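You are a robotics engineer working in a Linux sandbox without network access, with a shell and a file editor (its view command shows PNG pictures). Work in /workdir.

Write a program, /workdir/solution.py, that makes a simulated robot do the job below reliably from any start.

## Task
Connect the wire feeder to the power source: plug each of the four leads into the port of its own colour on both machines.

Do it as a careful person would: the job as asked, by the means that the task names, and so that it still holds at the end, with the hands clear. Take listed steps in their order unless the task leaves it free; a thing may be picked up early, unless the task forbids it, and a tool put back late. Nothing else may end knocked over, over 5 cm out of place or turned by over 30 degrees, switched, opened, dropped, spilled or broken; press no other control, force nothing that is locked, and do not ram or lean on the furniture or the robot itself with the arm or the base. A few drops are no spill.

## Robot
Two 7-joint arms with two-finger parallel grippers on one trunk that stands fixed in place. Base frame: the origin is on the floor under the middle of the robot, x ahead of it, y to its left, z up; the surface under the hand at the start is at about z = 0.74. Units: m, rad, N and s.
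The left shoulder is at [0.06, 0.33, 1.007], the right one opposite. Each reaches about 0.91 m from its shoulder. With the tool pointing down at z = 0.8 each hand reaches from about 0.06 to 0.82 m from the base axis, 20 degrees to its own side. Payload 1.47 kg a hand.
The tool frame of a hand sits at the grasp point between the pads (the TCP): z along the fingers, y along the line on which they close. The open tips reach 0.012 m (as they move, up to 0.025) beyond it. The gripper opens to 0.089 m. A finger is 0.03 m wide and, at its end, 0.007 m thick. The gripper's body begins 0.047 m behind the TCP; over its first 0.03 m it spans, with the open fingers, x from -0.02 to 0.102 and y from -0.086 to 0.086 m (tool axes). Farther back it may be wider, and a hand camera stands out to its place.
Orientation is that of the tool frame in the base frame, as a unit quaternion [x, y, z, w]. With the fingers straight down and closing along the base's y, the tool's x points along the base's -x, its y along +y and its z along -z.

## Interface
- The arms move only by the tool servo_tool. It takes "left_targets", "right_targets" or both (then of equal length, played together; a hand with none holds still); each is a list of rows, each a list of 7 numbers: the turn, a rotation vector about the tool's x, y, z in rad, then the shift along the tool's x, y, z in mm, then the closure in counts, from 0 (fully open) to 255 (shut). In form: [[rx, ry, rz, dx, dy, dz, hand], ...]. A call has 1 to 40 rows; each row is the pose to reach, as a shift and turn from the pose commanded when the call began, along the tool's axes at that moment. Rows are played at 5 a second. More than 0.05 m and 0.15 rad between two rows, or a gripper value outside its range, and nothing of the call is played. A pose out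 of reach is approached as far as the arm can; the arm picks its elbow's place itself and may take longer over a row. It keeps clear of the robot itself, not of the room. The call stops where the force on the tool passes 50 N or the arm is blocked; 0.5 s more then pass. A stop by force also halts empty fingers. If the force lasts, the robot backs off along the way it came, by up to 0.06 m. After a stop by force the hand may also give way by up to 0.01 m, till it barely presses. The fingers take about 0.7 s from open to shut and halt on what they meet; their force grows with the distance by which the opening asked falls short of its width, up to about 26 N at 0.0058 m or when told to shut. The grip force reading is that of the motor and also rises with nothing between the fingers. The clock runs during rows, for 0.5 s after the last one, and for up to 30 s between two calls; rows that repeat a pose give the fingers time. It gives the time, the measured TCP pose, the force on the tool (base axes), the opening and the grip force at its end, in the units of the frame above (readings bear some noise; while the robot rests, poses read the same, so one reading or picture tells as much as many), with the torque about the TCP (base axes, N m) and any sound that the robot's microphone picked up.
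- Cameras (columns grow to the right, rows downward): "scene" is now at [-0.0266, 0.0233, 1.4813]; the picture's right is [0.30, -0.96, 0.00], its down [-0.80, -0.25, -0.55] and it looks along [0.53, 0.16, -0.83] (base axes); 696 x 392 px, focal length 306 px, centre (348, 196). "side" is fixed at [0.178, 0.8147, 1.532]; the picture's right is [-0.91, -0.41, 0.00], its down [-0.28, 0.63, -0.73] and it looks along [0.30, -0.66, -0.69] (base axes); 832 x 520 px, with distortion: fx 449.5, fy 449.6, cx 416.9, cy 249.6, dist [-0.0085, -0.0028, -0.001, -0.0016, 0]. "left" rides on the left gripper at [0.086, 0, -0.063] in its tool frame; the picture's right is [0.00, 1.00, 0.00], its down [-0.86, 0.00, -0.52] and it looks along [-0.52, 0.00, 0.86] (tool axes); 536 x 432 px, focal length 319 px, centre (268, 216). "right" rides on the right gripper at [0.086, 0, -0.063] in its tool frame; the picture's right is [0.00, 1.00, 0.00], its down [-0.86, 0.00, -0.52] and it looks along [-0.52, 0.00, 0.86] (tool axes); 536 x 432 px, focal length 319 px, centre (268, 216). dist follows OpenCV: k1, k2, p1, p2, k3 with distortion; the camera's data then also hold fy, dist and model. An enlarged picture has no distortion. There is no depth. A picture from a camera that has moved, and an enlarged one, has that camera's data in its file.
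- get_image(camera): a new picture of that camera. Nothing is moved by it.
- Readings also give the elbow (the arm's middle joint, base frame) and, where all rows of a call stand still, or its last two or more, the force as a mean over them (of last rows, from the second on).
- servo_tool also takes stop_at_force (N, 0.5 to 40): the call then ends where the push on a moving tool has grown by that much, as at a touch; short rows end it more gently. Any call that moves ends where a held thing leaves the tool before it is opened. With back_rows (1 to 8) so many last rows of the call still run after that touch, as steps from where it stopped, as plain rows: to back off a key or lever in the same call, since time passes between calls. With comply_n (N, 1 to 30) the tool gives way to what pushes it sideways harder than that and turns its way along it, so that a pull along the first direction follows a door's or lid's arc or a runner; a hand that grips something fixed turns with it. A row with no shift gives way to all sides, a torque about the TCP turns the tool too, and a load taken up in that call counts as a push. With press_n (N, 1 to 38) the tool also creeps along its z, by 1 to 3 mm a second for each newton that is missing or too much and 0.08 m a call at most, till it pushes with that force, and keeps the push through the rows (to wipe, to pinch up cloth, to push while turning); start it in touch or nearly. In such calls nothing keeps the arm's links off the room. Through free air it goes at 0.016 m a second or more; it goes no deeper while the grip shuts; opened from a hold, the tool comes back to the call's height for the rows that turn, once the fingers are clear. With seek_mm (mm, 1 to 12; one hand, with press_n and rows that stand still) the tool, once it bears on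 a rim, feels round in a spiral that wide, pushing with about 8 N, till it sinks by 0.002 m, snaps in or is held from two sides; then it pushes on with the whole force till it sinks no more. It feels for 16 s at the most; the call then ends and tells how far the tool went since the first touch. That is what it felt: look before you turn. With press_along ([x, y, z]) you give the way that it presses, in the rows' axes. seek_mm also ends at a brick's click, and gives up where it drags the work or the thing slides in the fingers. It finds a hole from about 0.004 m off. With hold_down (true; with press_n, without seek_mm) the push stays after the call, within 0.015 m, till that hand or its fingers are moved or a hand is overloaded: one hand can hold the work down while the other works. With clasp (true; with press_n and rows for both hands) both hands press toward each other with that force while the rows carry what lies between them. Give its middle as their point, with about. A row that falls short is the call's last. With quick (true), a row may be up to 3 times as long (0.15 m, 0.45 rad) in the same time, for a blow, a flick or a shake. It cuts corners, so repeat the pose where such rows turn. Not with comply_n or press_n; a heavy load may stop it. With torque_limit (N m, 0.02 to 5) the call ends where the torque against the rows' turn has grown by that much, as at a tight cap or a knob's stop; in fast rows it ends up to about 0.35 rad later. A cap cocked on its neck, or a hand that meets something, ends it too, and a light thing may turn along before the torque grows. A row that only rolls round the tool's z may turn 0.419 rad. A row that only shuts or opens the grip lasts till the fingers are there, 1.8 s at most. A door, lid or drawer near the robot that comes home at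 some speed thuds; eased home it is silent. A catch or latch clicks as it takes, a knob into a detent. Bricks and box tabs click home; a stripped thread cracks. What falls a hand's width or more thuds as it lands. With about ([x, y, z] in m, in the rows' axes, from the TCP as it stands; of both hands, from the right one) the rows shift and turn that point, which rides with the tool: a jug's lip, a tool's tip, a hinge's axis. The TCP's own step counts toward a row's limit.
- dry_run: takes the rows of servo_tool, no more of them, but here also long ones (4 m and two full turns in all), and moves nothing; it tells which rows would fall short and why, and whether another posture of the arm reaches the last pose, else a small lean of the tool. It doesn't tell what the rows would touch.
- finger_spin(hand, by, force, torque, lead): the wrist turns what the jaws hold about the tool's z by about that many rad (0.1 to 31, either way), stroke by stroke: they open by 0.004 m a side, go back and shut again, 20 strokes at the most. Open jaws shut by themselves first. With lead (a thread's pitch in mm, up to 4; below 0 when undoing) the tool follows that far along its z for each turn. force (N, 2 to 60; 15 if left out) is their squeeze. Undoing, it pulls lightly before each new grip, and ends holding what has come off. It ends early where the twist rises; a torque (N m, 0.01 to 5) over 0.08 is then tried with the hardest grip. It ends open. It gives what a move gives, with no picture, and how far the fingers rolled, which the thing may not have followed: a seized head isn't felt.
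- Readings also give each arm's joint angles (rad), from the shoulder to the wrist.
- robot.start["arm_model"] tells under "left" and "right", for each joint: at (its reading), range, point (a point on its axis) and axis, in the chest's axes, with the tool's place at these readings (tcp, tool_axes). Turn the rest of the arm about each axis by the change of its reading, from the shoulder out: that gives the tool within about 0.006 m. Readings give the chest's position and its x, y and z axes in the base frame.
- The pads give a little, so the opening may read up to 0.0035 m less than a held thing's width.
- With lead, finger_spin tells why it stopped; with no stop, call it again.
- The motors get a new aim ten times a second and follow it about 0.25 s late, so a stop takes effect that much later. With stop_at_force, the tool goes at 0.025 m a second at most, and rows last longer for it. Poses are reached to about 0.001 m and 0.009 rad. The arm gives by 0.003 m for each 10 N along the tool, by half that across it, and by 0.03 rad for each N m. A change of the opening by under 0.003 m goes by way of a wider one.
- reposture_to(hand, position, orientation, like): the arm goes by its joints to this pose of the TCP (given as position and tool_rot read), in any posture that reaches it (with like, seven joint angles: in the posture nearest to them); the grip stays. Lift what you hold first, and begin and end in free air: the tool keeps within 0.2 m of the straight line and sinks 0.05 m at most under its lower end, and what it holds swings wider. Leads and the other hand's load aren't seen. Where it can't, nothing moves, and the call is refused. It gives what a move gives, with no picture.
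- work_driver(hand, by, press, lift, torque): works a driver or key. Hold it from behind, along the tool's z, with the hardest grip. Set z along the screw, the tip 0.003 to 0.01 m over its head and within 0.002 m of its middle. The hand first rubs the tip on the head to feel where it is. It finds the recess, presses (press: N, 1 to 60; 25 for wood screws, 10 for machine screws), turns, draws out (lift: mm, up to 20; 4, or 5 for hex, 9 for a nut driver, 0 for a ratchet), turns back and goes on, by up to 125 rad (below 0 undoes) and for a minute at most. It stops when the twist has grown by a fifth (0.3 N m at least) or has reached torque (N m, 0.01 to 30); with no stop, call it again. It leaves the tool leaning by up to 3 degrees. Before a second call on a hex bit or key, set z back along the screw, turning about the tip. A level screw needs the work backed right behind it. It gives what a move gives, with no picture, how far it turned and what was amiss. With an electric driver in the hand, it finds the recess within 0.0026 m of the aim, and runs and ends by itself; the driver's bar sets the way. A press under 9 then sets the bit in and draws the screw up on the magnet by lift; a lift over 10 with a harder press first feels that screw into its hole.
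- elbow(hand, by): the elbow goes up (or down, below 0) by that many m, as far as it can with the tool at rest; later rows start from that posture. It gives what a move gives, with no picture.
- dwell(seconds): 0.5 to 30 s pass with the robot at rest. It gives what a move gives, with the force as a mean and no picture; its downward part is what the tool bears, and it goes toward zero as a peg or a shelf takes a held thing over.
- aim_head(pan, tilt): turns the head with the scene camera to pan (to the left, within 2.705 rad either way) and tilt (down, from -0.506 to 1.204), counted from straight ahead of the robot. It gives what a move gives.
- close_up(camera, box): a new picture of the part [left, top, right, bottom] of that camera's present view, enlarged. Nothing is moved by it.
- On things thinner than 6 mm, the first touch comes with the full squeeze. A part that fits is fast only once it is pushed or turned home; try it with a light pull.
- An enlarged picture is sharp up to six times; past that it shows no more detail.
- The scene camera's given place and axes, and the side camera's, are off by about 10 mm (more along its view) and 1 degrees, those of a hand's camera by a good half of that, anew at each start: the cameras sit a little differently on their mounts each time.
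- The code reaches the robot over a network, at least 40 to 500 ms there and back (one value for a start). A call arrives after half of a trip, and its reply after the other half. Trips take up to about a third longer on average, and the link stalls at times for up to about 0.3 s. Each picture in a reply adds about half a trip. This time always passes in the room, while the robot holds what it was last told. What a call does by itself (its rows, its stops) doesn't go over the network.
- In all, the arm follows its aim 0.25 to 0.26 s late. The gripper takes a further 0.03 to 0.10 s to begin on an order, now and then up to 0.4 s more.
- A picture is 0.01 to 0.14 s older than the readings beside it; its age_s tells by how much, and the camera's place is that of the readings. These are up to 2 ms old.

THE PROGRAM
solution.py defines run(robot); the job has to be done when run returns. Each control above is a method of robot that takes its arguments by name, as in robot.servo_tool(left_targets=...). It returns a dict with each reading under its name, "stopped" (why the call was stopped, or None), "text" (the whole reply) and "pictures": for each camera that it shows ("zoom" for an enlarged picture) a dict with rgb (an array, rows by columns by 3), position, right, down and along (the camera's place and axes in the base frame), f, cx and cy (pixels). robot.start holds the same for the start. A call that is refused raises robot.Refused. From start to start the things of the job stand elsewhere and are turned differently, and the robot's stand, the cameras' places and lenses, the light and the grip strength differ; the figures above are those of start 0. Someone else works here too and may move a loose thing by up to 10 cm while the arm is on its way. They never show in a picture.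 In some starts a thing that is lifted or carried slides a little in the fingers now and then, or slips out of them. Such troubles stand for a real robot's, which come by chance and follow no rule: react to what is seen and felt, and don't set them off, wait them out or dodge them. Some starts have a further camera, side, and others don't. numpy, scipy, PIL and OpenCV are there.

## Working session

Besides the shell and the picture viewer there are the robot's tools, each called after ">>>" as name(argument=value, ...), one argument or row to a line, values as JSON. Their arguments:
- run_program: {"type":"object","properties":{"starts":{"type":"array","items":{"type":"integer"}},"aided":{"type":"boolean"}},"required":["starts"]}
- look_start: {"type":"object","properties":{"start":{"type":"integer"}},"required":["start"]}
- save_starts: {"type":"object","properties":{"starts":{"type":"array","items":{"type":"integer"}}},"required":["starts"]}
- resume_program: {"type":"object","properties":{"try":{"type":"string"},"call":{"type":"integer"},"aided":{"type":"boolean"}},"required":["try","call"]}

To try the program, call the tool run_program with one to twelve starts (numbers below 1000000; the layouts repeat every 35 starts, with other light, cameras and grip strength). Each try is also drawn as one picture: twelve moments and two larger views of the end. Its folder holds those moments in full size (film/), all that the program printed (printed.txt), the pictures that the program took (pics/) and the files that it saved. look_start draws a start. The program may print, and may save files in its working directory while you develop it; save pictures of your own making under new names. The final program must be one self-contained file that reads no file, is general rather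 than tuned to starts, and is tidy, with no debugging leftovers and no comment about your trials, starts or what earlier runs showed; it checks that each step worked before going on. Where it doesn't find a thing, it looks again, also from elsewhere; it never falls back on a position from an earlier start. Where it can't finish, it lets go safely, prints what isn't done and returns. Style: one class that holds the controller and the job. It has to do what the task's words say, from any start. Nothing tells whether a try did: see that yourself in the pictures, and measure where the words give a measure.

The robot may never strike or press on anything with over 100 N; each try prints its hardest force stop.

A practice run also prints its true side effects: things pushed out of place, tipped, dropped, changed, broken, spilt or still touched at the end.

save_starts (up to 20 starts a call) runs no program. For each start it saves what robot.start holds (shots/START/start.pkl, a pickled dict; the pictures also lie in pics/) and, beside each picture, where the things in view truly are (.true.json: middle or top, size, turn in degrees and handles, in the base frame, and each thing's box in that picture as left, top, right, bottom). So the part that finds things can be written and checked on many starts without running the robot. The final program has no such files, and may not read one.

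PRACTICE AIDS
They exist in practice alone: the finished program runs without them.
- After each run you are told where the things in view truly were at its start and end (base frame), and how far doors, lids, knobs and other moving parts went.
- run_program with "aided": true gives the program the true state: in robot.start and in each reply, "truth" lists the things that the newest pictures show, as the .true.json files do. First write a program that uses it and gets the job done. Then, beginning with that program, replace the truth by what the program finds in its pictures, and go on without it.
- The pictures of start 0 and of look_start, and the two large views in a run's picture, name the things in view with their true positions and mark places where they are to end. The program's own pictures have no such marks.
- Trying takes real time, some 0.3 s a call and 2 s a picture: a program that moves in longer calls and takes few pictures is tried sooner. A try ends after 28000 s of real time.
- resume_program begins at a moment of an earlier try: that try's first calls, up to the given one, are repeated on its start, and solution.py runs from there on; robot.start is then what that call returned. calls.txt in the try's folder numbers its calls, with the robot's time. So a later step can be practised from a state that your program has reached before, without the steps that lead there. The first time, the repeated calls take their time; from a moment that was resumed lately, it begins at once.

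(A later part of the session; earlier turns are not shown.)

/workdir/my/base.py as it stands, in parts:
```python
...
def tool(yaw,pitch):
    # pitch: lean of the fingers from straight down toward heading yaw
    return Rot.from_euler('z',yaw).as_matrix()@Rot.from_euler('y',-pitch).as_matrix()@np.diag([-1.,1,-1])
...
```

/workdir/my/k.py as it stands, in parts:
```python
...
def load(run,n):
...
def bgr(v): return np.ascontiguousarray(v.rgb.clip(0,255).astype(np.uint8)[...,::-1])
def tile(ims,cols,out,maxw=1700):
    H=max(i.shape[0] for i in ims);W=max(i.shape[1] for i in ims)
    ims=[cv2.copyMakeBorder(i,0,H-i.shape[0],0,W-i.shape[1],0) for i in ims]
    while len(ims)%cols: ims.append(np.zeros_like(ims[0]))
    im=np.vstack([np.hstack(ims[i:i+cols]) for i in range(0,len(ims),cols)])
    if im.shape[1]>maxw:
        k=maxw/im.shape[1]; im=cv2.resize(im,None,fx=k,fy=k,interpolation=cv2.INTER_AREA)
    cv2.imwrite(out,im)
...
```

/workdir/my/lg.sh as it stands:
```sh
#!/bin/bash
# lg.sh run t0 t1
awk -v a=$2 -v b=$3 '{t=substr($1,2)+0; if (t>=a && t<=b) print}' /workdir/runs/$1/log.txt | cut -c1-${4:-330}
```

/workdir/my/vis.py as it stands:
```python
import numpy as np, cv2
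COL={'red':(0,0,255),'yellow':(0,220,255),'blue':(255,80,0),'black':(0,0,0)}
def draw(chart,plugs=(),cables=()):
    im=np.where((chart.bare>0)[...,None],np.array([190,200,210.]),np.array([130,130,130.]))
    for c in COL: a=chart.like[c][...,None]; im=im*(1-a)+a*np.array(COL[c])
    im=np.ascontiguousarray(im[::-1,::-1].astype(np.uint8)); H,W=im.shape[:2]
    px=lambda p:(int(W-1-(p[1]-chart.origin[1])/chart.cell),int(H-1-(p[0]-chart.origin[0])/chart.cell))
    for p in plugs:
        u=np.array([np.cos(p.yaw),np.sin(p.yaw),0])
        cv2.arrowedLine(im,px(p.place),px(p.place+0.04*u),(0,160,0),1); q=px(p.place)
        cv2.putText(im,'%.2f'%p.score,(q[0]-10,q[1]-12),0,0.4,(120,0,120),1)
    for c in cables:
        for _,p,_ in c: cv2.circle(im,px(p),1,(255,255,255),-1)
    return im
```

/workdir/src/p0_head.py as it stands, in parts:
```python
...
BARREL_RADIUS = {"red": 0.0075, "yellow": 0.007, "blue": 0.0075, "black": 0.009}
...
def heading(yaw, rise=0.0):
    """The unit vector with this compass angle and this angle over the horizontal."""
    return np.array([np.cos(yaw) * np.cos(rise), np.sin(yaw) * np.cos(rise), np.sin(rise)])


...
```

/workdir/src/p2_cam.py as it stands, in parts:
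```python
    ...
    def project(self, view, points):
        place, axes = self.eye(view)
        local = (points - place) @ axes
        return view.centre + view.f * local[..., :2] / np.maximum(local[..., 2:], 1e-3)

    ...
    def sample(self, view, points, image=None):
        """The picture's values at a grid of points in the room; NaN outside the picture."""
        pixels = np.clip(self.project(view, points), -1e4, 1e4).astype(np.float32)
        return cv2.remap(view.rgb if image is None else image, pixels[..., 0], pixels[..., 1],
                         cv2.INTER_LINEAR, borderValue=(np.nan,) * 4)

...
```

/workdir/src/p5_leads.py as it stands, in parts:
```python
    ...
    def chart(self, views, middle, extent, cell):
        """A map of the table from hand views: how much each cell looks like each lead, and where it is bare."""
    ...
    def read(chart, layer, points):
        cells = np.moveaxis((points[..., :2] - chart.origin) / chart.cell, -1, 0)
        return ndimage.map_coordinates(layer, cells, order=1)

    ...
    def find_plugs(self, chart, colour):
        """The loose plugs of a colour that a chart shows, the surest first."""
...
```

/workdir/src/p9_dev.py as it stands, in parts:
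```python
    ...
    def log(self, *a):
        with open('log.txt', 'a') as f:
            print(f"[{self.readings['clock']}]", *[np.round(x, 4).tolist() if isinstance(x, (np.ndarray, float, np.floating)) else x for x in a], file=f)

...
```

```bash
cd /workdir && cat runs/009_*/log.txt | grep '^\[[0-9.]*\]    \.' | sed 's/.* q \[[^]]*\]//' | sed 's/stops so far: [0-9]*//; s/-\?[0-9][0-9.e-]*/N/g; s/left\b/H/g; s/right/H/g' | sort | uniq -c | sort -rn | cut -c1-260; head -5 runs/009_start1/calls.txt | cut -c1-300; grep -h "row's line" runs/005_start0/printed.txt | head -2; echo; grep -h "held thing left" -B1 runs/009_*/log.txt | cut -c1-120 | head -5; for r in runs/009_*; do echo $r $(grep -c "held thing left" $r/log.txt) $(grep -c "deliver" $r/log.txt) $(grep -c "lay out" $r/log.txt); done
```

```text
   2548 
    322  
    175  stopped in row N (H hand): the force on the tool changed by as much as was asked; the commanded pose now li
    163  stopped in row N (H hand): the force on the tool changed by as much as was asked; the commanded pose now l
    158  heard: snap
    143  heard: pop
     99  , the hardest at N N
     19   stopped in row N (H hand): the force on the tool changed by as much as was asked; the commanded pose now li
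     18  stopped in row N (H hand): the force on the tool changed by as much as was asked; the commanded pose now 
     17  stopped in row N (H hand): the held thing H the tool; the commanded pose is now the measured one
     16  heard: snap 
     15  heard: pop 
     15   stopped in row N (H hand): the force on the tool changed by as much as was asked; the commanded pose now l
      9  , the hardest at N N stopped in row N (H hand): the force on the tool changed by as much as was asked; the commanded pose now l
      5  the H tool went since the first touch: [N, N, N] heard: snap stopped in row N (H hand): it sank and bears again, or is held from two sides; the commanded pose is now t
      4  heard: snap , the hardest at N N
      4  heard: pop , the hardest at N N
      3  the H tool went since the first touch: [N, N, N] heard: snap stopped in row N (H hand): it sank and bears again, or is held from two sides; the commanded pose is now th
      3  the H tool went since the first touch: [N, N, N] heard: snap , the hardest at N N stopped in row N (H hand): it sank and bears again, or is held from two sides; the commanded pose is now t
      3   stopped in row N (H hand): the held thing H the tool; the commanded pose is now the measured one
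      2  the H tool went since the first touch: [N, N, N] heard: snap  stopped in row N (H hand): it sank and bears again, or is held from two sides; the commanded pose is now t
      2  the H tool went since the first touch: [N, N, N]
      2  heard: pop stopped in row N (H hand): the force on the tool changed by as much as was asked; the commanded pose now l
      2   stopped in row N (H hand): the force on the tool changed by as much as was asked; the commanded pose now 
      1  the H tool went since the first touch: [N, N, N] heard: snap  stopped in row N (H hand): it sank and bears again, or is held from two sides; the commanded pose is now th
      1  heard: snap , the hardest at N N stopped in row N (H hand): the force on the tool passed its limit at N N (the readings are from after the 
      1  heard: snap , the hardest at N N stopped in row N (H hand): the force on the tool passed its limit at N N (the readings are from after the
      1  heard: pop stopped in row N (H hand): the force on the tool changed by as much as was asked; the commanded pose now li
      1  , the hardest at N N stopped in row N (H hand): the force on the tool changed by as much as was asked; the commanded pose now li
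      1   stopped in row N (H hand): the arm was blocked (arm near the robot's body); the commanded pose is now the m
1 3.2 s reposture_to
2 4.7 s servo_tool
3 8.3 s reposture_to
4 9.8 s servo_tool
5 11.3 s aim_head
move left [0.5521 0.4068 0.8085] -> [0.5408, 0.407, 0.8082] rot err [ 0.0016 -0.0013 -0.0031] F [-0.9, 0.3, 0.2] T [0.01, -0.01, 0.12] w 0.018 25.7 q [-2.651, -0.791, 2.271, 2.618, -0.515, -1.222, 0.586] stopped in row 9 (left hand): the force on the tool changed by as much as was asked; the commanded pose now lies on the row's line, as far along as the tool got t 32.9 []
    ["stopped in row 9 (left hand): the force on the tool changed by as much as was asked; the commanded pose now lies on the row's line, as far along as the tool got"]

[358.5] INHAND true-assumed mm: along -1.1 across 0.4 up 0.7 tilt 90 yaw -20.0 assumed rise 0.0
[361.5]    . l [0.5836, 0.3756, 0.8332] err 186.0 0.826 F [-0.1, -1.2, 0.6] w 0.0 q [-0.1, 0.3, 0.3, 2.2, -1.6, 0.9, 2.4
--
[930.0]    . l [0.671, 0.1376, 0.8116] err 35.1 0.035 F [-0.6, -0.3, -1.7] w 0.0141 q [-0.1, 0.6, 0.6, 2.0, -2.2, 0.7, 2
[931.5]    . l [0.6366, 0.1301, 0.831] err 230.0 1.261 F [0.7, -0.7, 0.2] w 0.0 q [-0.1, 0.5, 0.6, 2.1, -2.1, 0.8, 2.4] 
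runs/009_start1 2 15 5
runs/009_start13 2 13 7
runs/009_start19 1 14 6
runs/009_start2 5 13 7
runs/009_start3 0 13 7
runs/009_start4 3 13 7
runs/009_start5 5 16 4
runs/009_start6 2 9 11
```

```bash
cd /workdir && cat > my/slips.py <<'E'
import sys,re,glob
for r in sorted(glob.glob('/workdir/runs/'+sys.argv[1]+'*')):
    seq=None;out=[]
    for l in open(r+'/log.txt'):
        if 'deliver' in l or 'lay out' in l: seq=[l.split()[0]+l.split()[1]];k=None;pushed=False;odd=False
        elif seq is None: continue
        elif 'kept' in l: k=l.split()[2]
        elif 'INHAND' in l and not pushed:
            m=re.search(r'along (\S+) across (\S+) up (\S+) tilt (\d+)',l);a,c,u,t=map(float,m.groups())
            seq.append(f'k{k}:({a},{u},{t:.0f})'); odd|=abs(a+1.2)>1.8 or abs(u)>1.8 or abs(t-90)>5
        elif 'touch depth' in l: pushed=True
        elif 'held thing left' in l and not pushed: seq.append('OUT '+l.split()[0]+' '+re.search(r'row \d+',l).group(0)+' w '+l.split(' w ')[1].split()[0]); odd=True
        elif '===' in l:
            if odd: out.append(' '.join(seq))
            seq=None
    print(r.split('/')[-1]); [print('   ',o) for o in out]
E
python3 my/slips.py 009
```

```text
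009_start1
    [342.3]deliver k23:(-1.1,0.7,90) OUT [361.5] row 8 w 0.0
    [462.1]deliver k35:(-1.3,2.8,101) k36:(-1.5,3.3,103) k37:(-1.6,3.1,103)
009_start13
009_start19
009_start2
    [941.4]deliver k85:(-1.2,-1.4,90) OUT [958.6] row 8 w 0.0001
009_start3
009_start4
    [49.6]lay OUT [62.1] row 3 w 0.0001
    [98.9]lay OUT [113.5] row 3 w 0.0
    [125.2]deliver k6:(-4.0,-0.2,90) k7:(-4.8,-0.4,96) k8:(-4.1,-0.1,96)
009_start5
    [964.8]deliver k97:(-1.0,0.2,90) OUT [978.6] row 7 w 0.0003
    [987.7]deliver k100:(-0.7,-0.2,90) OUT [1004.4] row 9 w 0.0
009_start6
    [70.1]lay OUT [87.8] row 2 w 0.0004
    [827.5]deliver k63:(-3.7,-0.2,90) k64:(-4.4,-0.3,90) k65:(-3.5,-0.1,90)
```

```bash
cd /workdir && f() { my/lg.sh $1 $2 $3 400 | grep -v -e kept -e errands | sed 's/ q \[[^]]*\]//' | cut -c1-170; echo; }; f 009_start4 49.5 62.2; f 009_start4 98.8 113.6; f 009_start6 70 88; f 009_start2 954 959; f 009_start5 974 979;  f 009_start5 1000 1005; grep -h -B3 "passed its limit" runs/009_start4/log.txt | sed 's/ q \[[^]]*\]//' | cut -c1-200; grep -B2 "arm was blocked" runs/009_*/log.txt | cut -c1-250
```

```text
[49.6]    . r [0.3909, -0.2043, 1.0977] err 0.4 0.005 F [-0.2, -0.5, -0.2] w 0.0886 stops so far: 1
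[49.6] plans 0 clutter 0
[49.6] lay out left spot [0.5617, 0.472, 0.7482] r 0.0075 lean 0.0 cost 0.014 clutter 0 to [0.5317, 0.457, 0.7482] 0.75
[54.5]    . l [0.5609, 0.4706, 0.8111] err 1.6 0.005 F [0.1, -0.8, -0.7] w 0.0237 stops so far: 1
[55.4]    . l [0.5608, 0.4717, 0.7865] err 0.9 0.005 F [0.2, 0.4, 0.4] w 0.0237 stops so far: 1
[58.5]    . l [0.5614, 0.4719, 0.7664] err 0.3 0.005 F [0.1, -0.1, 0.3] w 0.0237 stops so far: 1
[59.9]    . l [0.5614, 0.472, 0.7665] err 0.3 0.005 F [0.1, 0.6, 1.2] w 0.0149 stops so far: 1
[61.0]    . l [0.5625, 0.4722, 0.8066] err 0.9 0.002 F [0.8, -0.1, -0.4] w 0.0082 stops so far: 1
[62.1]    . l [0.556, 0.47, 0.8084] err 35.3 0.531 F [0.0, 0.3, -0.2] w 0.0001 stops so far: 1 stopped in row 3 (left hand): the held thing left the tool; the commanded p

[98.9]    . r [0.3916, -0.2046, 1.0981] err 0.6 0.007 F [-0.5, 0.2, 0.2] w 0.0888 stops so far: 1
[98.9] plans 0 clutter 0
[98.9] lay out left spot [0.5621, 0.4663, 0.7482] r 0.0075 lean 0.0 cost 0.0143 clutter 0 to [0.5021, 0.4513, 0.7482] 1.25
[103.8]    . l [0.5617, 0.466, 0.8107] err 0.8 0.003 F [0.5, -0.2, -0.4] w 0.0234 stops so far: 1
[104.8]    . l [0.562, 0.4666, 0.7851] err 1.3 0.003 F [0.4, -0.5, 0.0] w 0.0234 stops so far: 1
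[107.9]    . l [0.5625, 0.4668, 0.7662] err 0.7 0.003 F [-0.6, 0.1, 0.0] w 0.0234 stops so far: 1
[108.9]    . l [0.5612, 0.4666, 0.7663] err 0.9 0.003 F [-0.4, -0.2, -0.6] w 0.0234 stops so far: 1
[109.8]    . l [0.5626, 0.4658, 0.7664] err 0.3 0.003 F [0.0, 1.1, 0.8] w 0.0234 stops so far: 1
[111.2]    . l [0.5626, 0.4658, 0.7663] err 0.4 0.003 F [-0.4, 0.2, -0.2] w 0.0148 stops so far: 1
[112.3]    . l [0.5608, 0.4658, 0.8059] err 1.5 0.003 F [0.2, -0.1, -1.0] w 0.0135 stops so far: 1
[113.5]    . l [0.5397, 0.4607, 0.8118] err 46.4 0.115 F [-0.2, -0.2, -0.1] w 0.0 stops so far: 1 stopped in row 3 (left hand): the held thing left the tool; the commande

[70.1]    . r [0.4082, -0.2245, 1.0972] err 0.4 0.004 F [0.2, 0.6, 0.2] w 0.0887
[70.1] plans 0 clutter 0
[70.1] lay out left spot [0.5264, 0.2175, 0.7477] r 0.0075 lean 0.0 cost 0.1148 clutter 0 to [0.5114, 0.2475, 0.7477] 1.0
[76.6]    . l [0.5236, 0.2186, 0.8144] err 2.6 0.003 F [0.4, 0.6, 0.3] w 0.0239
[77.8]    . l [0.5223, 0.2189, 0.7885] err 2.1 0.002 F [-1.0, 0.3, -0.3] w 0.0239
[81.4]    . l [0.5211, 0.2164, 0.7688] err 0.8 0.003 F [-0.2, 0.7, -0.1] w 0.0239
[82.5]    . l [0.5221, 0.2167, 0.7691] err 1.1 0.002 F [0.2, 0.3, -0.4] w 0.0239
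[83.7]    . l [0.5211, 0.2175, 0.7698] err 0.6 0.002 F [-0.4, 0.1, 0.4] w 0.0239
[85.3]    . l [0.5211, 0.2176, 0.7698] err 0.5 0.002 F [-0.5, 0.5, 0.6] w 0.015
[86.7]    . l [0.5219, 0.2171, 0.8091] err 0.4 0.002 F [-0.3, -0.8, 0.5] w 0.0129
[87.8]    . l [0.5216, 0.2186, 0.8087] err 39.8 0.636 F [-0.1, 0.3, -0.2] w 0.0004 stopped in row 2 (left hand): the held thing left the tool; the commanded pose is now t

[954.6]    . l [0.3987, 0.3058, 0.7683] err 0.5 0.002 F [0.1, -0.4, 0.3] w 0.0231
[956.1]    . l [0.3987, 0.3057, 0.7683] err 0.6 0.002 F [0.0, -0.2, 0.2] w 0.0148
[956.1] INHAND true-assumed mm: along -1.2 across 0.1 up -1.4 tilt 90 yaw 9.0 assumed rise -0.1
[958.6]    . l [0.4209, 0.2934, 0.8324] err 193.3 1.377 F [-0.3, -1.5, 0.5] w 0.0001 stopped in row 8 (left hand): the held thing left the tool; the commanded pose is now

[974.9]    . l [0.4325, 0.4054, 0.7671] err 0.6 0.003 F [-0.8, -0.1, 0.8] w 0.0224
[976.4]    . l [0.4324, 0.4054, 0.7671] err 0.5 0.003 F [-0.3, 0.3, 0.9] w 0.0141
[976.4] INHAND true-assumed mm: along -1.0 across 0.2 up 0.2 tilt 90 yaw -27.0 assumed rise -0.1
[978.6]    . l [0.4486, 0.3718, 0.8313] err 322.1 0.676 F [0.0, -1.5, 0.7] w 0.0003 stopped in row 7 (left hand): the held thing left the tool; the commanded pose is now 

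[1000.4]    . l [0.3248, 0.2021, 0.7672] err 1.0 0.003 F [-0.2, 0.3, 0.6] w 0.0237
[1001.9]    . l [0.3248, 0.2016, 0.7673] err 0.6 0.003 F [-0.6, -0.1, 0.7] w 0.0149
[1001.9] INHAND true-assumed mm: along -0.7 across -0.3 up -0.2 tilt 90 yaw -1.0 assumed rise 0.1
[1004.4]    . l [0.382, 0.1993, 0.8361] err 155.6 0.881 F [0.0, -1.0, 0.1] w 0.0 stopped in row 9 (left hand): the held thing left the tool; the commanded pose is now the

[867.6] touch depth 0.011
[869.7]    . l [0.5575, 0.269, 0.8112] err 1.1 0.011 F [-5.3, -2.5, -2.8] w 0.0147 stops so far: 1
[869.7] eased depth 0.0113 False
[870.9]    . l [0.5624, 0.2688, 0.8105] err 5.0 0.005 F [-0.6, -0.6, -1.5] w 0.0147 heard: snap stops so far: 2, the hardest at 50 N stopped in row 4 (left hand): the force on the tool passed its limi
runs/009_start4/log.txt-[17.9]   dry left 2 left hand would fall short: row 1, 2 (row 1: the arm would meet the robot's body; short by 0.083 m and 0.489 rad; another posture of the arm reaches the last pose)
runs/009_start4/log.txt-[17.9] station skipped left -0.55 1.05 0.0935
runs/009_start4/log.txt:[19.2]    . l [0.4386, 0.1915, 0.876] err 174.0 0.006 F [0.9, -0.3, -0.3] w 0.0889 q [-0.7, -1.4, 1.7, 2.9, -0.4, -0.2, 2.2] stops so far: 1 stopped in row 1 (left hand): the arm was blocked (arm near the robot's body); the co
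```

```bash
cd /workdir && cat > my/ih.py <<'E'
from k import *
import re
recs=[]
for r in sorted(glob.glob('/workdir/runs/009*')):
    run=r.split('/')[-1]
    for f in sorted(glob.glob(r+'/k*_inhand.pkl')):
        n=int(f.split('/')[-1][1:4]); d=pickle.load(open(f,'rb')); v=d['views'][0]; h=d['held']
        T=[t for t in d['truth'] if t['name']==h.colour+' plug']
        if not T: continue
        place,axes=v.tool
        t=min(T,key=lambda t:np.linalg.norm(t['centre']-place))
        c=axes.T@(np.array(t['centre'])-place)
        way=np.array([np.cos(h.lean),0,np.sin(h.lean)]); up=np.array([np.sin(h.lean),0,-np.cos(h.lean)])
        e=c-(h.tip-0.027*way)
        m=min(d['machines'],key=lambda m:np.linalg.norm(m.middle-place))
        depth=(place+axes@h.tip-m.middle)@S.heading(m.yaw)
        recs.append((run,n,h.colour,1000*e@way,1000*e@up,t['tilt']-90,np.degrees(np.arcsin((axes@way)[2])),depth,place[2]))
pickle.dump(recs,open('/workdir/my/ih.pkl','wb'))
print(len(recs))
for r in recs:
    if abs(r[5])>7 or abs(r[3]+1.2)>3: print(r[0][4:],r[1],r[2],np.round(r[3:7],1),round(r[7],3))
E
cd my && python3 ih.py | head -70
```

```text
573
start1 19 red [-7.9  1.5 49.   1.1] -0.004
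start1 20 red [-7.5  1.2 51.   2.6] 0.013
start1 35 red [-1.3  2.8 11.   0.1] -0.078
start1 36 red [-1.5  3.3 13.   0.1] -0.035
start1 37 red [-1.6  3.1 13.   0.2] -0.004
start1 38 red [-4.3  5.2 53.  -0.1] -0.008
start1 39 red [-3.5  5.3 54.   0.9] 0.007
start1 40 red [-5.2  6.1 64.   0.9] -0.005
start1 41 red [-5.3  5.8 64.   0.9] 0.01
start13 10 red [-4.7 -0.4 -1.   1. ] -0.003
start4 7 red [-4.8 -0.4  6.  -0. ] -0.035
start4 9 red [-5.  -0.4 -2.   0.1] -0.008
start4 10 red [-5.  -0.8 -1.   1.1] 0.006
start4 11 red [-11.3  -1.6  17.    1.3] -0.004
start4 12 red [-12.   -1.2  18.    2.3] 0.011
start6 64 yellow [-4.4 -0.3  0.   0.3] -0.034
```

```bash
cd /workdir/my && python3 - <<'E'
from k import *
ims=[]
for run,n in [('009_start1',23),('009_start1',35),('009_start1',36),('009_start1',19),('009_start4',7),('009_start4',11),('009_start1',6),('009_start6',64),('009_start2',85),('009_start5',100)]:
    P,d=load(run,n); v=d['views'][0]; im=bgr(v); cv2.putText(im,f"{run} {n} {d['name']}",(5,18),0,0.55,(0,255,255),1); ims.append(im)
recs=pickle.load(open('ih.pkl','rb'))
for run in ['009_start3','009_start13','009_start19','009_start2','009_start5']:
    r=[r for r in recs if r[0]==run and r[2]=='black'][1]
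    P,d=load(run,r[1]); v=d['views'][0]; im=bgr(v); cv2.putText(im,f"{run} {r[1]}",(5,18),0,0.55,(0,255,255),1); ims.append(im)
tile([i[:,90:446] for i in ims],5,'out.png',1780)
E
```

```text
(no output)
```

View /workdir/my/out.png

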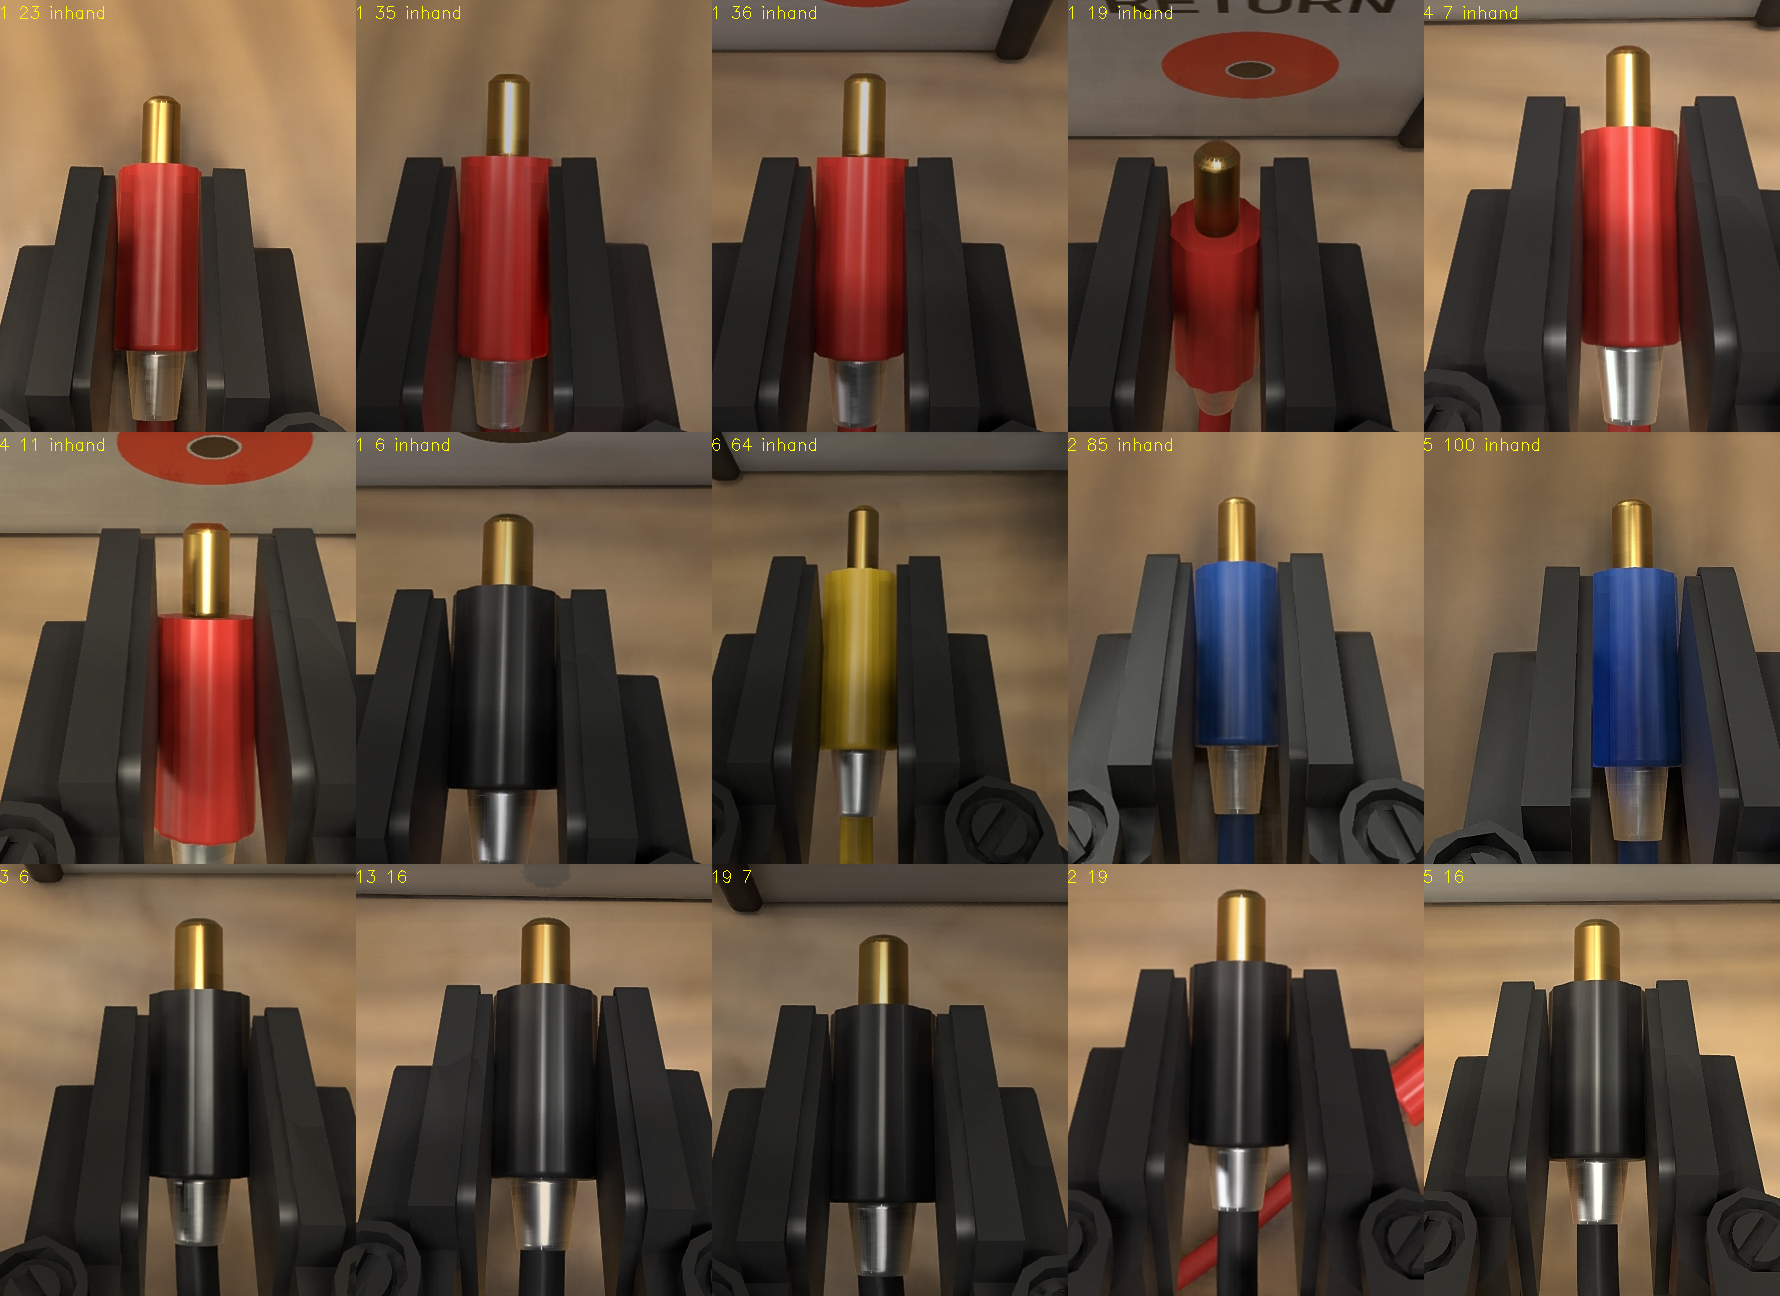

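```bash
cd /workdir/my && cat > geom.py <<'E'
from k import *
# average rectified picture per colour in the plug's own frame (axis plane) to read off its radii
recs=pickle.load(open('ih.pkl','rb'))
ims=[]
for col in S.COLOURS:
    rs=[r for r in recs if r[2]==col and abs(r[5])<1 and r[7]<-0.03][::9][:3]
    for r in rs:
        P,d=load(r[0],r[1]); v=d['views'][0]; h=d['held']; place,axes=v.tool
        t=min([t for t in d['truth'] if t['name']==col+' plug'],key=lambda t:np.linalg.norm(t['centre']-place))
        way=axes@np.array([np.cos(h.lean),0,np.sin(h.lean)]); side=axes[:,1]
        c=np.array(t['centre']); c=c-side*((c-place)@side)
        s=np.arange(0.032,-0.034,-0.0001); w=np.arange(-0.0105,0.0105,0.0001)
        im=np.nan_to_num(P.sample(v,c+s[:,None,None]*way+w[None,:,None]*side)).clip(0,255).astype(np.uint8)[...,::-1].copy()
        for k in range(-30,31,5): y=int(round((0.032-k/1000)/0.0001)); cv2.line(im,(0,y),(10,y),(0,255,0),1); cv2.putText(im,str(k),(12,y+4),0,0.35,(0,255,0))
        for k in range(-10,11): x=105+10*k; cv2.line(im,(x,0),(x,12 if k%5==0 else 5),(0,255,0),1)
        ims.append(im); print(col,t['size'],end=' ')
tile(ims[:2]+ims[3:5]+ims[6:8]+ims[9:11],8,'out.png',1780)
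E
python3 geom.py
```

```text
red [0.015, 0.015, 0.054] red [0.015, 0.015, 0.054] red [0.015, 0.015, 0.054] yellow [0.014, 0.014, 0.054] yellow [0.014, 0.014, 0.054] yellow [0.014, 0.014, 0.054] blue [0.015, 0.015, 0.054] blue [0.015, 0.015, 0.054] blue [0.015, 0.015, 0.054] black [0.018, 0.018, 0.054] black [0.018, 0.018, 0.054] black [0.018, 0.018, 0.054] 
```

View /workdir/my/out.png

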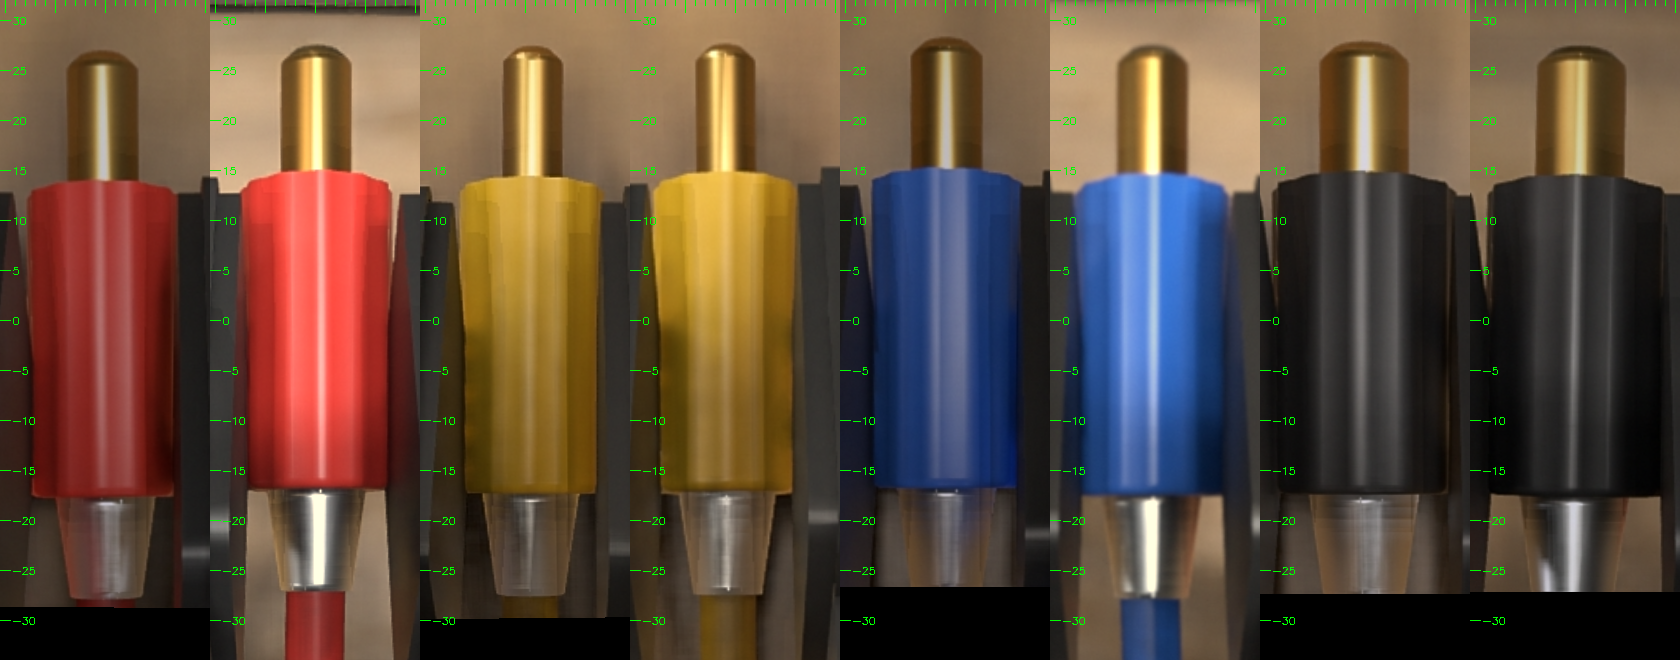

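```bash
cd /workdir/my && cat > fit.py <<'E'
from k import *
from scipy import ndimage,optimize
import itertools,time
PIN={"red": 0.0035, "yellow": 0.003, "blue": 0.0035, "black": 0.0045}
G=dict(ch=0.0014,chr=0.4,fr=0.93,rr=0.97,rs=0.0,f0=0.68,f1=0.5,br=0.99,ws=0.5,wf=1.0,fe=0.025)
def outline(colour,G=G):
    """rows: along, radius, angle from the top, edge kind (0 across the picture, 1 along it), weight"""
    pin,bar=PIN[colour],S.BARREL_RADIUS[colour]; H=S.BARREL_HALF; T=S.PIN_TIP
    rows=[]
    for (a,ra),(b,rb),w in (((H+0.004,pin),(T-0.002,pin),1.0),((0.005,bar*G['br']),(H-0.003,bar*G['br']),G['ws']),((-H-0.002,bar*G['f0']*0.8+0.2*bar*G['f1']),(-0.024,bar*(G['f1']*0.9+0.1*G['f0'])),G['wf'])):
        rows+=[(a+t*(b-a),ra+t*(rb-ra),s*np.pi/2,0,w) for t in np.linspace(0,1,8) for s in (1,-1)]
    for a,r,n in ((T,pin*(1-G['chr']),7),(H,bar*G['fr'],17),(-H+G['rs'],bar*G['rr'],17),(-G['fe'],bar*G['f1'],9)):
        rows+=[(a,r,np.arcsin(t),1,1.0) for t in np.linspace(-0.92,0.92,n)]
    return np.array(rows)
def prep(v):
    out=[]
    for sigma in (2.5,1.0):
        im=np.log(cv2.GaussianBlur(v.rgb,(0,0),sigma)+25)
        e=np.array([np.linalg.norm(np.gradient(im,axis=a),axis=-1) for a in (1,0)])*sigma
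        out.append(e/(e+0.1))
    return out
def fit(P,v,h,E,G=G,x0=None):
    place,axes=v.tool; o=outline(h.colour,G)
    way=np.array([np.cos(h.lean),0,np.sin(h.lean)]); up=np.array([way[2],0,-way[0]]); side=np.array([0,1.,0])
    mid=h.tip-S.PIN_TIP*way
    def score(x,e):
        x=np.atleast_2d(x)[:,None,:]; a,u,s=(x[...,k]/1000 for k in range(3)); p=x[...,3]/30
        hh=o[:,1]*np.cos(o[:,2])
        A=a+o[:,0]*np.cos(p)-hh*np.sin(p); U=u+o[:,0]*np.sin(p)+hh*np.cos(p); Y=s+o[:,1]*np.sin(o[:,2])+o[:,0]*x[...,4]/30
        px=P.project(v,place+(mid+A[...,None]*way+U[...,None]*up+Y[...,None]*side)@axes.T)
        val=ndimage.map_coordinates(e,[np.broadcast_to(o[:,3],A.shape),px[...,1],px[...,0]],order=1)
        return val@o[:,4]/o[:,4].sum()
    if x0 is None:
        g=np.array(list(itertools.product(np.arange(-12,6.1,0.5),np.arange(-6,10.1,2),(-0.6,0,0.6),np.arange(-18,27.1,3),(0,))))
        sc=score(g,E[0]); starts=g[np.argsort(-sc)[[0,3,8]]]
    else: starts=[x0]
    best=[]
    for x in starts:
        for e in (E if x0 is None else E[1:]):
            r=optimize.minimize(lambda x:-score(x,e)[0],x,method='Nelder-Mead',options=dict(initial_simplex=np.vstack([x,x+np.diag([0.3,1,0.2,1.5,0.2])]),xatol=0.03,fatol=1e-4)); x=r.x
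        best.append(r)
    r=min(best,key=lambda r:r.fun)
    return r.x,-r.fun
def err(x,r):
    p=x[3]/30
    return np.array([x[0]+2*np.cos(p)-2-r[3], x[1]+2*np.sin(p)-r[4], np.degrees(p)+r[6]-r[5]])
if __name__=='__main__':
    recs=pickle.load(open('ih.pkl','rb'))
    rs=[r for r in recs if r[7]<-0.025][::2]+[r for r in recs if abs(r[5])>7 and r[7]<-0.002]
    res=[];t=time.time()
    for r in rs:
        P,d=load(r[0],r[1]); v=d['views'][0]; x,s=fit(P,v,d['held'],prep(v)); res.append((r,x,s,err(x,r)))
    print((time.time()-t)/len(rs))
    pickle.dump(res,open('fit.pkl','wb'))
    for c in S.COLOURS:
        e=np.array([q[3] for q in res if q[0][2]==c]); print(c,len(e),np.median(e,0).round(2),e.std(0).round(2),'score',np.percentile([q[2] for q in res if q[0][2]==c],[0,50]).round(2))
    for r,x,s,e in res:
        if abs(e[1])>2.5 or abs(e[2])>6 or abs(r[5])>7: print(r[0],r[1],r[2],np.round(r[3:6],1),e.round(1),round(s,2))
E
python3 fit.py
```

```text
0.286953441640164
red 24 [ 0.09 -0.01 -0.24] [0.46 2.36 2.35] score [0.37 0.62]
yellow 17 [ 0.08  0.51 -0.88] [0.55 0.63 0.92] score [0.52 0.63]
blue 20 [0.26 0.16 0.08] [0.63 0.68 0.66] score [0.54 0.64]
black 33 [0.29 0.22 0.38] [0.63 0.54 0.55] score [0.51 0.61]
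009_start1 36 red [-1.5  3.3 13. ] [-0.2 -1.7 -3.6] 0.58
009_start1 19 red [-7.9  1.5 49. ] [ 1.   1.3 -3.3] 0.45
009_start1 35 red [-1.3  2.8 11. ] [ 0.3  0.1 -0.8] 0.66
009_start1 36 red [-1.5  3.3 13. ] [-0.2 -1.7 -3.6] 0.58
009_start1 37 red [-1.6  3.1 13. ] [ 0.3 -1.9 -3.6] 0.59
009_start1 38 red [-4.3  5.2 53. ] [ 0.1 -2.5  0.1] 0.49
009_start1 40 red [-5.2  6.1 64. ] [  1.5 -10.9 -10.4] 0.37
009_start4 11 red [-11.3  -1.6  17. ] [-0.3 -0.2 -0.7] 0.54
```

```bash
cd /workdir && cat > my/lay.py <<'E'
import sys,re,glob,numpy as np
for r in sorted(glob.glob('/workdir/runs/'+sys.argv[1]+'*')):
    print(r.split('/')[-1]); cur=None; last=[]
    for l in open(r+'/log.txt'):
        if 'errands' in l:
            now=[(m[0],*map(float,m[1:])) for m in re.findall(r'(\w+)\(([-\d.]+),([-\d.]+),([-\d.]+),([-\d.]+)\)',l)]
            if cur:
                t,p,to,info=cur; c=[q for q in now if q[0]==p[0] and np.hypot(q[1]-to[0],q[2]-to[1])<0.2]
                print('  ',t,p[:4],'->',(round(to[0],3),round(to[1],3),round(np.degrees(to[2]))),'got',c[0][1:4] if c else None,info); cur=None
            last=now
        elif 'plans' in l: why=l.split()[-1]
        elif 'lay out' in l:
            n=list(map(float,re.findall(r'-?\d+\.?\d*',l))); p=min(last,key=lambda q:np.hypot(q[1]-n[1],q[2]-n[2]))
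            cur=[n[0],p,(n[8],n[9],n[11]),f'r{n[4]} cl{n[7]:.0f} why{why}']
        elif 'held thing left' in l and cur: cur[3]+=' OUT'
E
python3 my/lay.py 009
```

```text
009_start1
   73.6 ('red', 0.617, 0.426, 85.0) -> (0.587, 0.411, 57) got (0.585, 0.419, 68.0) r0.0075 cl0 why0
   106.0 ('red', 0.568, -0.171, -96.0) -> (0.568, -0.141, -72) got (0.566, -0.144, -77.0) r0.0075 cl0 why0
   949.1 ('red', 0.597, 0.41, 68.0) -> (0.582, 0.35, 72) got (0.583, 0.349, 70.0) r0.0075 cl0 why0
   1168.3 ('red', 0.571, -0.24, -105.0) -> (0.571, -0.195, -72) got (0.555, -0.212, -92.0) r0.0075 cl0 why0
009_start13
   64.7 ('yellow', 0.455, -0.152, -64.0) -> (0.418, -0.202, -86) got (0.435, -0.159, -77.0) r0.004 cl0 why0
   91.2 ('red', 0.457, 0.396, 76.0) -> (0.457, 0.426, 43) got (0.458, 0.437, 57.0) r0.0075 cl0 why0
   196.2 ('red', 0.493, -0.301, -74.0) -> (0.478, -0.331, -57) got (0.476, -0.33, -65.0) r0.0075 cl0 why0
   304.3 ('yellow', 0.429, -0.157, -81.0) -> (0.46, -0.052, -57) got (0.436, -0.157, -74.0) r0.003 cl104 why135
   331.4 ('yellow', 0.436, -0.157, -74.0) -> (0.446, -0.242, -57) got (0.436, -0.156, -74.0) r0.004 cl0 why0
   537.2 ('yellow', 0.457, -0.166, -73.0) -> (0.442, -0.136, -72) got (0.442, -0.139, -74.0) r0.007 cl0 why0
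   721.9 ('red', 0.425, -0.277, -61.0) -> (0.455, -0.262, -57) got (0.454, -0.262, -51.0) r0.0075 cl0 why0
009_start19
   65.2 ('black', 0.399, 0.291, 92.0) -> (0.407, 0.365, 57) got (0.399, 0.291, 91.0) r0.004 cl0 why0
   88.0 ('red', 0.457, -0.265, -88.0) -> (0.367, -0.31, -86) got (0.367, -0.311, -89.0) r0.0075 cl0 why0
   117.4 ('red', 0.456, 0.278, 84.0) -> (0.381, 0.368, 86) got (0.383, 0.369, 84.0) r0.004 cl0 why0
   931.6 ('yellow', 0.227, 0.399, 115.0) -> (0.287, 0.384, 86) got (0.284, 0.396, 81.0) r0.007 cl0 why0
   1049.8 ('red', 0.327, -0.22, -88.0) -> (0.386, -0.228, -72) got (0.327, -0.22, -82.0) r0.004 cl1 why159
009_start2
   67.0 ('yellow', 0.567, -0.188, -74.0) -> (0.555, -0.306, -57) got (0.567, -0.188, -74.0) r0.004 cl0 why0
   106.0 ('black', 0.575, 0.273, 90.0) -> (0.56, 0.243, 72) got (0.559, 0.247, 77.0) r0.009 cl0 why0
   135.7 ('red', 0.609, 0.386, 91.0) -> (0.504, 0.371, 100) got (0.505, 0.371, 101.0) r0.0075 cl0 why0
   165.9 ('yellow', 0.566, -0.189, -73.0) -> (0.512, -0.154, -100) got (0.562, -0.19, -80.0) r0.004 cl0 why0
   369.1 ('yellow', 0.629, -0.351, -52.0) -> (0.584, -0.351, -43) got (0.585, -0.35, -42.0) r0.007 cl0 why0
   657.3 ('red', 0.578, -0.195, -59.0) -> (0.548, -0.21, -72) got (0.551, -0.209, -75.0) r0.0075 cl0 why0
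   968.8 ('black', 0.528, -0.326, -65.0) -> (0.543, -0.296, -72) got (0.544, -0.295, -61.0) r0.009 cl0 why0
009_start3
   48.2 ('black', 0.442, 0.212, 103.0) -> (0.459, 0.297, 86) got (0.439, 0.211, 105.0) r0.004 cl0 why0
   72.1 ('red', 0.506, -0.296, -92.0) -> (0.491, -0.356, -57) got (0.471, -0.371, -83.0) r0.0075 cl0 why0
   499.7 ('red', 0.512, 0.226, 80.0) -> (0.482, 0.166, 72) got (0.482, 0.177, 70.0) r0.004 cl0 why0
   594.0 ('red', 0.482, 0.176, 70.0) -> (0.475, 0.238, 43) got (0.483, 0.176, 70.0) r0.0045 cl0 why0
   615.8 ('blue', 0.412, -0.174, -89.0) -> (0.427, -0.303, -86) got (0.407, -0.174, -84.0) r0.003 cl0 why62
   940.5 ('blue', 0.41, -0.17, -90.0) -> (0.38, -0.155, -100) got (0.379, -0.154, -99.0) r0.0075 cl2 why14
009_start4
   49.6 ('red', 0.562, 0.472, 80.0) -> (0.532, 0.457, 43) got (0.563, 0.475, 80.0) r0.0075 cl0 why0 OUT
   73.4 ('red', 0.46, -0.118, -100.0) -> (0.49, -0.118, -72) got (0.488, -0.123, -78.0) r0.0075 cl0 why0
   98.9 ('red', 0.562, 0.466, 82.0) -> (0.502, 0.451, 72) got (0.575, 0.467, 77.0) r0.0075 cl0 why0 OUT
   435.2 ('red', 0.544, 0.303, 75.0) -> (0.498, 0.228, 72) got (0.51, 0.224, 72.0) r0.004 cl0 why0
   500.1 ('black', 0.515, 0.355, 51.0) -> (0.485, 0.385, 57) got (0.485, 0.384, 57.0) r0.009 cl0 why0
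   788.7 ('red', 0.513, 0.223, 67.0) -> (0.498, 0.253, 57) got (0.494, 0.256, 63.0) r0.0075 cl0 why0
009_start5
   65.0 ('red', 0.54, -0.18, -85.0) -> (0.539, -0.275, -57) got (0.54, -0.18, -85.0) r0.0045 cl0 why0
   166.6 ('red', 0.49, 0.316, 78.0) -> (0.52, 0.241, 72) got (0.491, 0.316, 78.0) r0.0075 cl6 why38
   184.8 ('red', 0.491, 0.316, 78.0) -> (0.506, 0.241, 72) got (0.491, 0.315, 79.0) r0.0075 cl3 why38
   855.8 ('black', 0.502, 0.317, 73.0) -> (0.502, 0.272, 72) got (0.498, 0.275, 72.0) r0.009 cl0 why0
009_start6
   70.1 ('red', 0.526, 0.217, 95.0) -> (0.511, 0.247, 57) got (0.537, 0.22, 91.0) r0.0075 cl0 why0 OUT
   101.1 ('red', 0.537, 0.22, 91.0) -> (0.507, 0.25, 72) got (0.507, 0.255, 83.0) r0.0075 cl0 why0
   130.1 ('red', 0.575, -0.335, -83.0) -> (0.515, -0.35, -72) got (0.512, -0.355, -85.0) r0.0075 cl0 why0
   157.7 ('black', 0.552, -0.299, -79.0) -> (0.462, -0.299, -86) got (0.46, -0.304, -90.0) r0.009 cl0 why0
   188.6 ('black', 0.461, 0.292, 99.0) -> (0.476, 0.322, 86) got (0.476, 0.324, 86.0) r0.009 cl0 why0
   306.9 ('black', 0.47, -0.181, -82.0) -> (0.515, -0.091, -72) got (0.469, -0.103, -76.0) r0.0045 cl13 why128
   401.1 ('black', 0.442, -0.127, -85.0) -> (0.502, -0.082, -72) got (0.502, -0.083, -65.0) r0.009 cl74 why108
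   429.8 ('black', 0.502, -0.083, -65.0) -> (0.517, -0.113, -72) got (0.517, -0.114, -67.0) r0.009 cl0 why108
   635.0 ('red', 0.445, 0.286, 87.0) -> (0.505, 0.241, 57) got (0.505, 0.258, 55.0) r0.004 cl21 why67
   663.5 ('red', 0.505, 0.258, 55.0) -> (0.505, 0.213, 57) got (0.506, 0.216, 48.0) r0.0075 cl0 why67
```

```bash
cd /workdir && grep -H -e "hover [a-z]" -e "not seen" runs/009_*/log.txt | awk '/not seen/ || $(NF-1)>0.006 || $(NF-3)>0' | sed 's/runs.009_//; s/.log.txt//' | cut -c1-200; echo; grep -H "  dry" runs/009_*/log.txt | sed 's/runs.009_//; s/.log.txt//; s/hand would fall short//' | awk '{t=$1; sub(/.*\[/,"",t); if (t+0>75) print}' | cut -c1-210 | head -20; grep -c "reposture refused" runs/009_*/log.txt | tr '\n' ' '; grep -H errands runs/009_*/log.txt | awk '{print $1}' | wc -l
```

```text
start13:[529.3] not seen from hover
start13:[820.9] not seen from hover
start13:[943.1] not seen from hover
start13:[956.5] not seen from hover
start19:[895.8] not seen from hover
start19:[910.2] not seen from hover
start19:[924.3] not seen from hover
start2:[98.9] not seen from hover
start2:[402.2] not seen from hover
start3:[181.3] not seen from hover
start3:[191.6] not seen from hover
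start3:[201.7] not seen from hover
start4:[206.3] hover black [0.5005, 0.2925, 0.7497] 0.9225 [0.81, 0.8, 0.08, 1.0, 0.0, 0.21, 0.0] clutter 47 moved 0.0021 0.0688
start4:[216.7] hover black [0.5006, 0.2924, 0.7497] 0.9207 [0.8, 0.81, 0.03, 1.0, 0.0, 0.26, 0.0] clutter 49 moved 0.0022 0.0795
start4:[963.4] not seen from hover
start5:[1244.5] not seen from hover
start6:[612.9] not seen from hover
start6:[627.2] not seen from hover

start2:[165.9]   dry right 10 right : row 4, 5 (row 4: the arm is stretched; short by 0.051 m and 0.244 rad; another posture of the arm reaches the last pose)
start2:[165.9]   dry right 10 right : row 4, 5 (row 4: the arm is stretched; short by 0.051 m and 0.244 rad; another posture of the arm reaches the last pose)
start2:[165.9]   dry right 11 right : row 4, 5 (row 4: the arm is stretched; short by 0.051 m and 0.244 rad; another posture of the arm reaches the last pose)
start2:[165.9]   dry right 10 right : row 4, 5 (row 4: the arm is stretched; short by 0.051 m and 0.244 rad; another posture of the arm reaches the last pose)
runs/009_start1/log.txt:0 runs/009_start13/log.txt:0 runs/009_start19/log.txt:0 runs/009_start2/log.txt:0 runs/009_start3/log.txt:0 runs/009_start4/log.txt:0 runs/009_start5/log.txt:0 runs/009_start6/log.txt:0 162
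```

```bash
cd /workdir/my && cat > ns.py <<'E'
from k import *
import vis
ims=[]
for r in sorted(glob.glob('/workdir/runs/'+sys.argv[1]+'*')):
    L=open(r+'/log.txt').read().split('\n'); last=-10
    for i,l in enumerate(L):
        if 'not seen from hover' in l and 'kept' in L[i-1]:
            n=int(L[i-1].split()[2])
            if n-last<=2: last=n; continue
            last=n
            P,d=load(r.split('/')[-1],n); v=d['views'][0]; im=bgr(v); cv2.putText(im,f"{r.split('/')[-1]} {n}",(5,18),0,0.55,(0,255,255),1); ims.append(im)
            ch=P.chart([v],v.tool[0],np.array([.15,.15]),0.0006)
            for c in S.COLOURS:
                P.find_plugs(ch,c)
                for p in P.cands:
                    if np.linalg.norm(p.place[:2]-v.tool[0][:2])<0.07 and p.score>0.2: print(r.split('/')[-1],n,c,p.place.round(3),round(p.score,2),p.parts)
        elif 'not seen from hover' in l: print(L[i-1][:250])
tile(ims,4,'out.png')
E
python3 ns.py 009
```

```text
009_start13 43 yellow [ 0.459 -0.17   0.747] 0.45 [0.76 0.63 0.   0.   0.   0.38 0.  ]
009_start13 90 blue [ 0.239 -0.219  0.747] 0.44 [0.82 0.54 0.   0.   0.   0.39 0.  ]
009_start3 13 black [ 0.529 -0.281  0.749] 0.46 [0.81 0.58 0.   0.   0.   0.5  0.  ]
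009_start5 127 black [0.52  0.283 0.749] 0.53 [0.85 0.69 0.   0.   0.   0.63 0.  ]
009_start6 42 yellow [ 0.304 -0.359  0.747] 0.48 [0.76 0.67 0.   0.   0.   0.3  0.  ]
```

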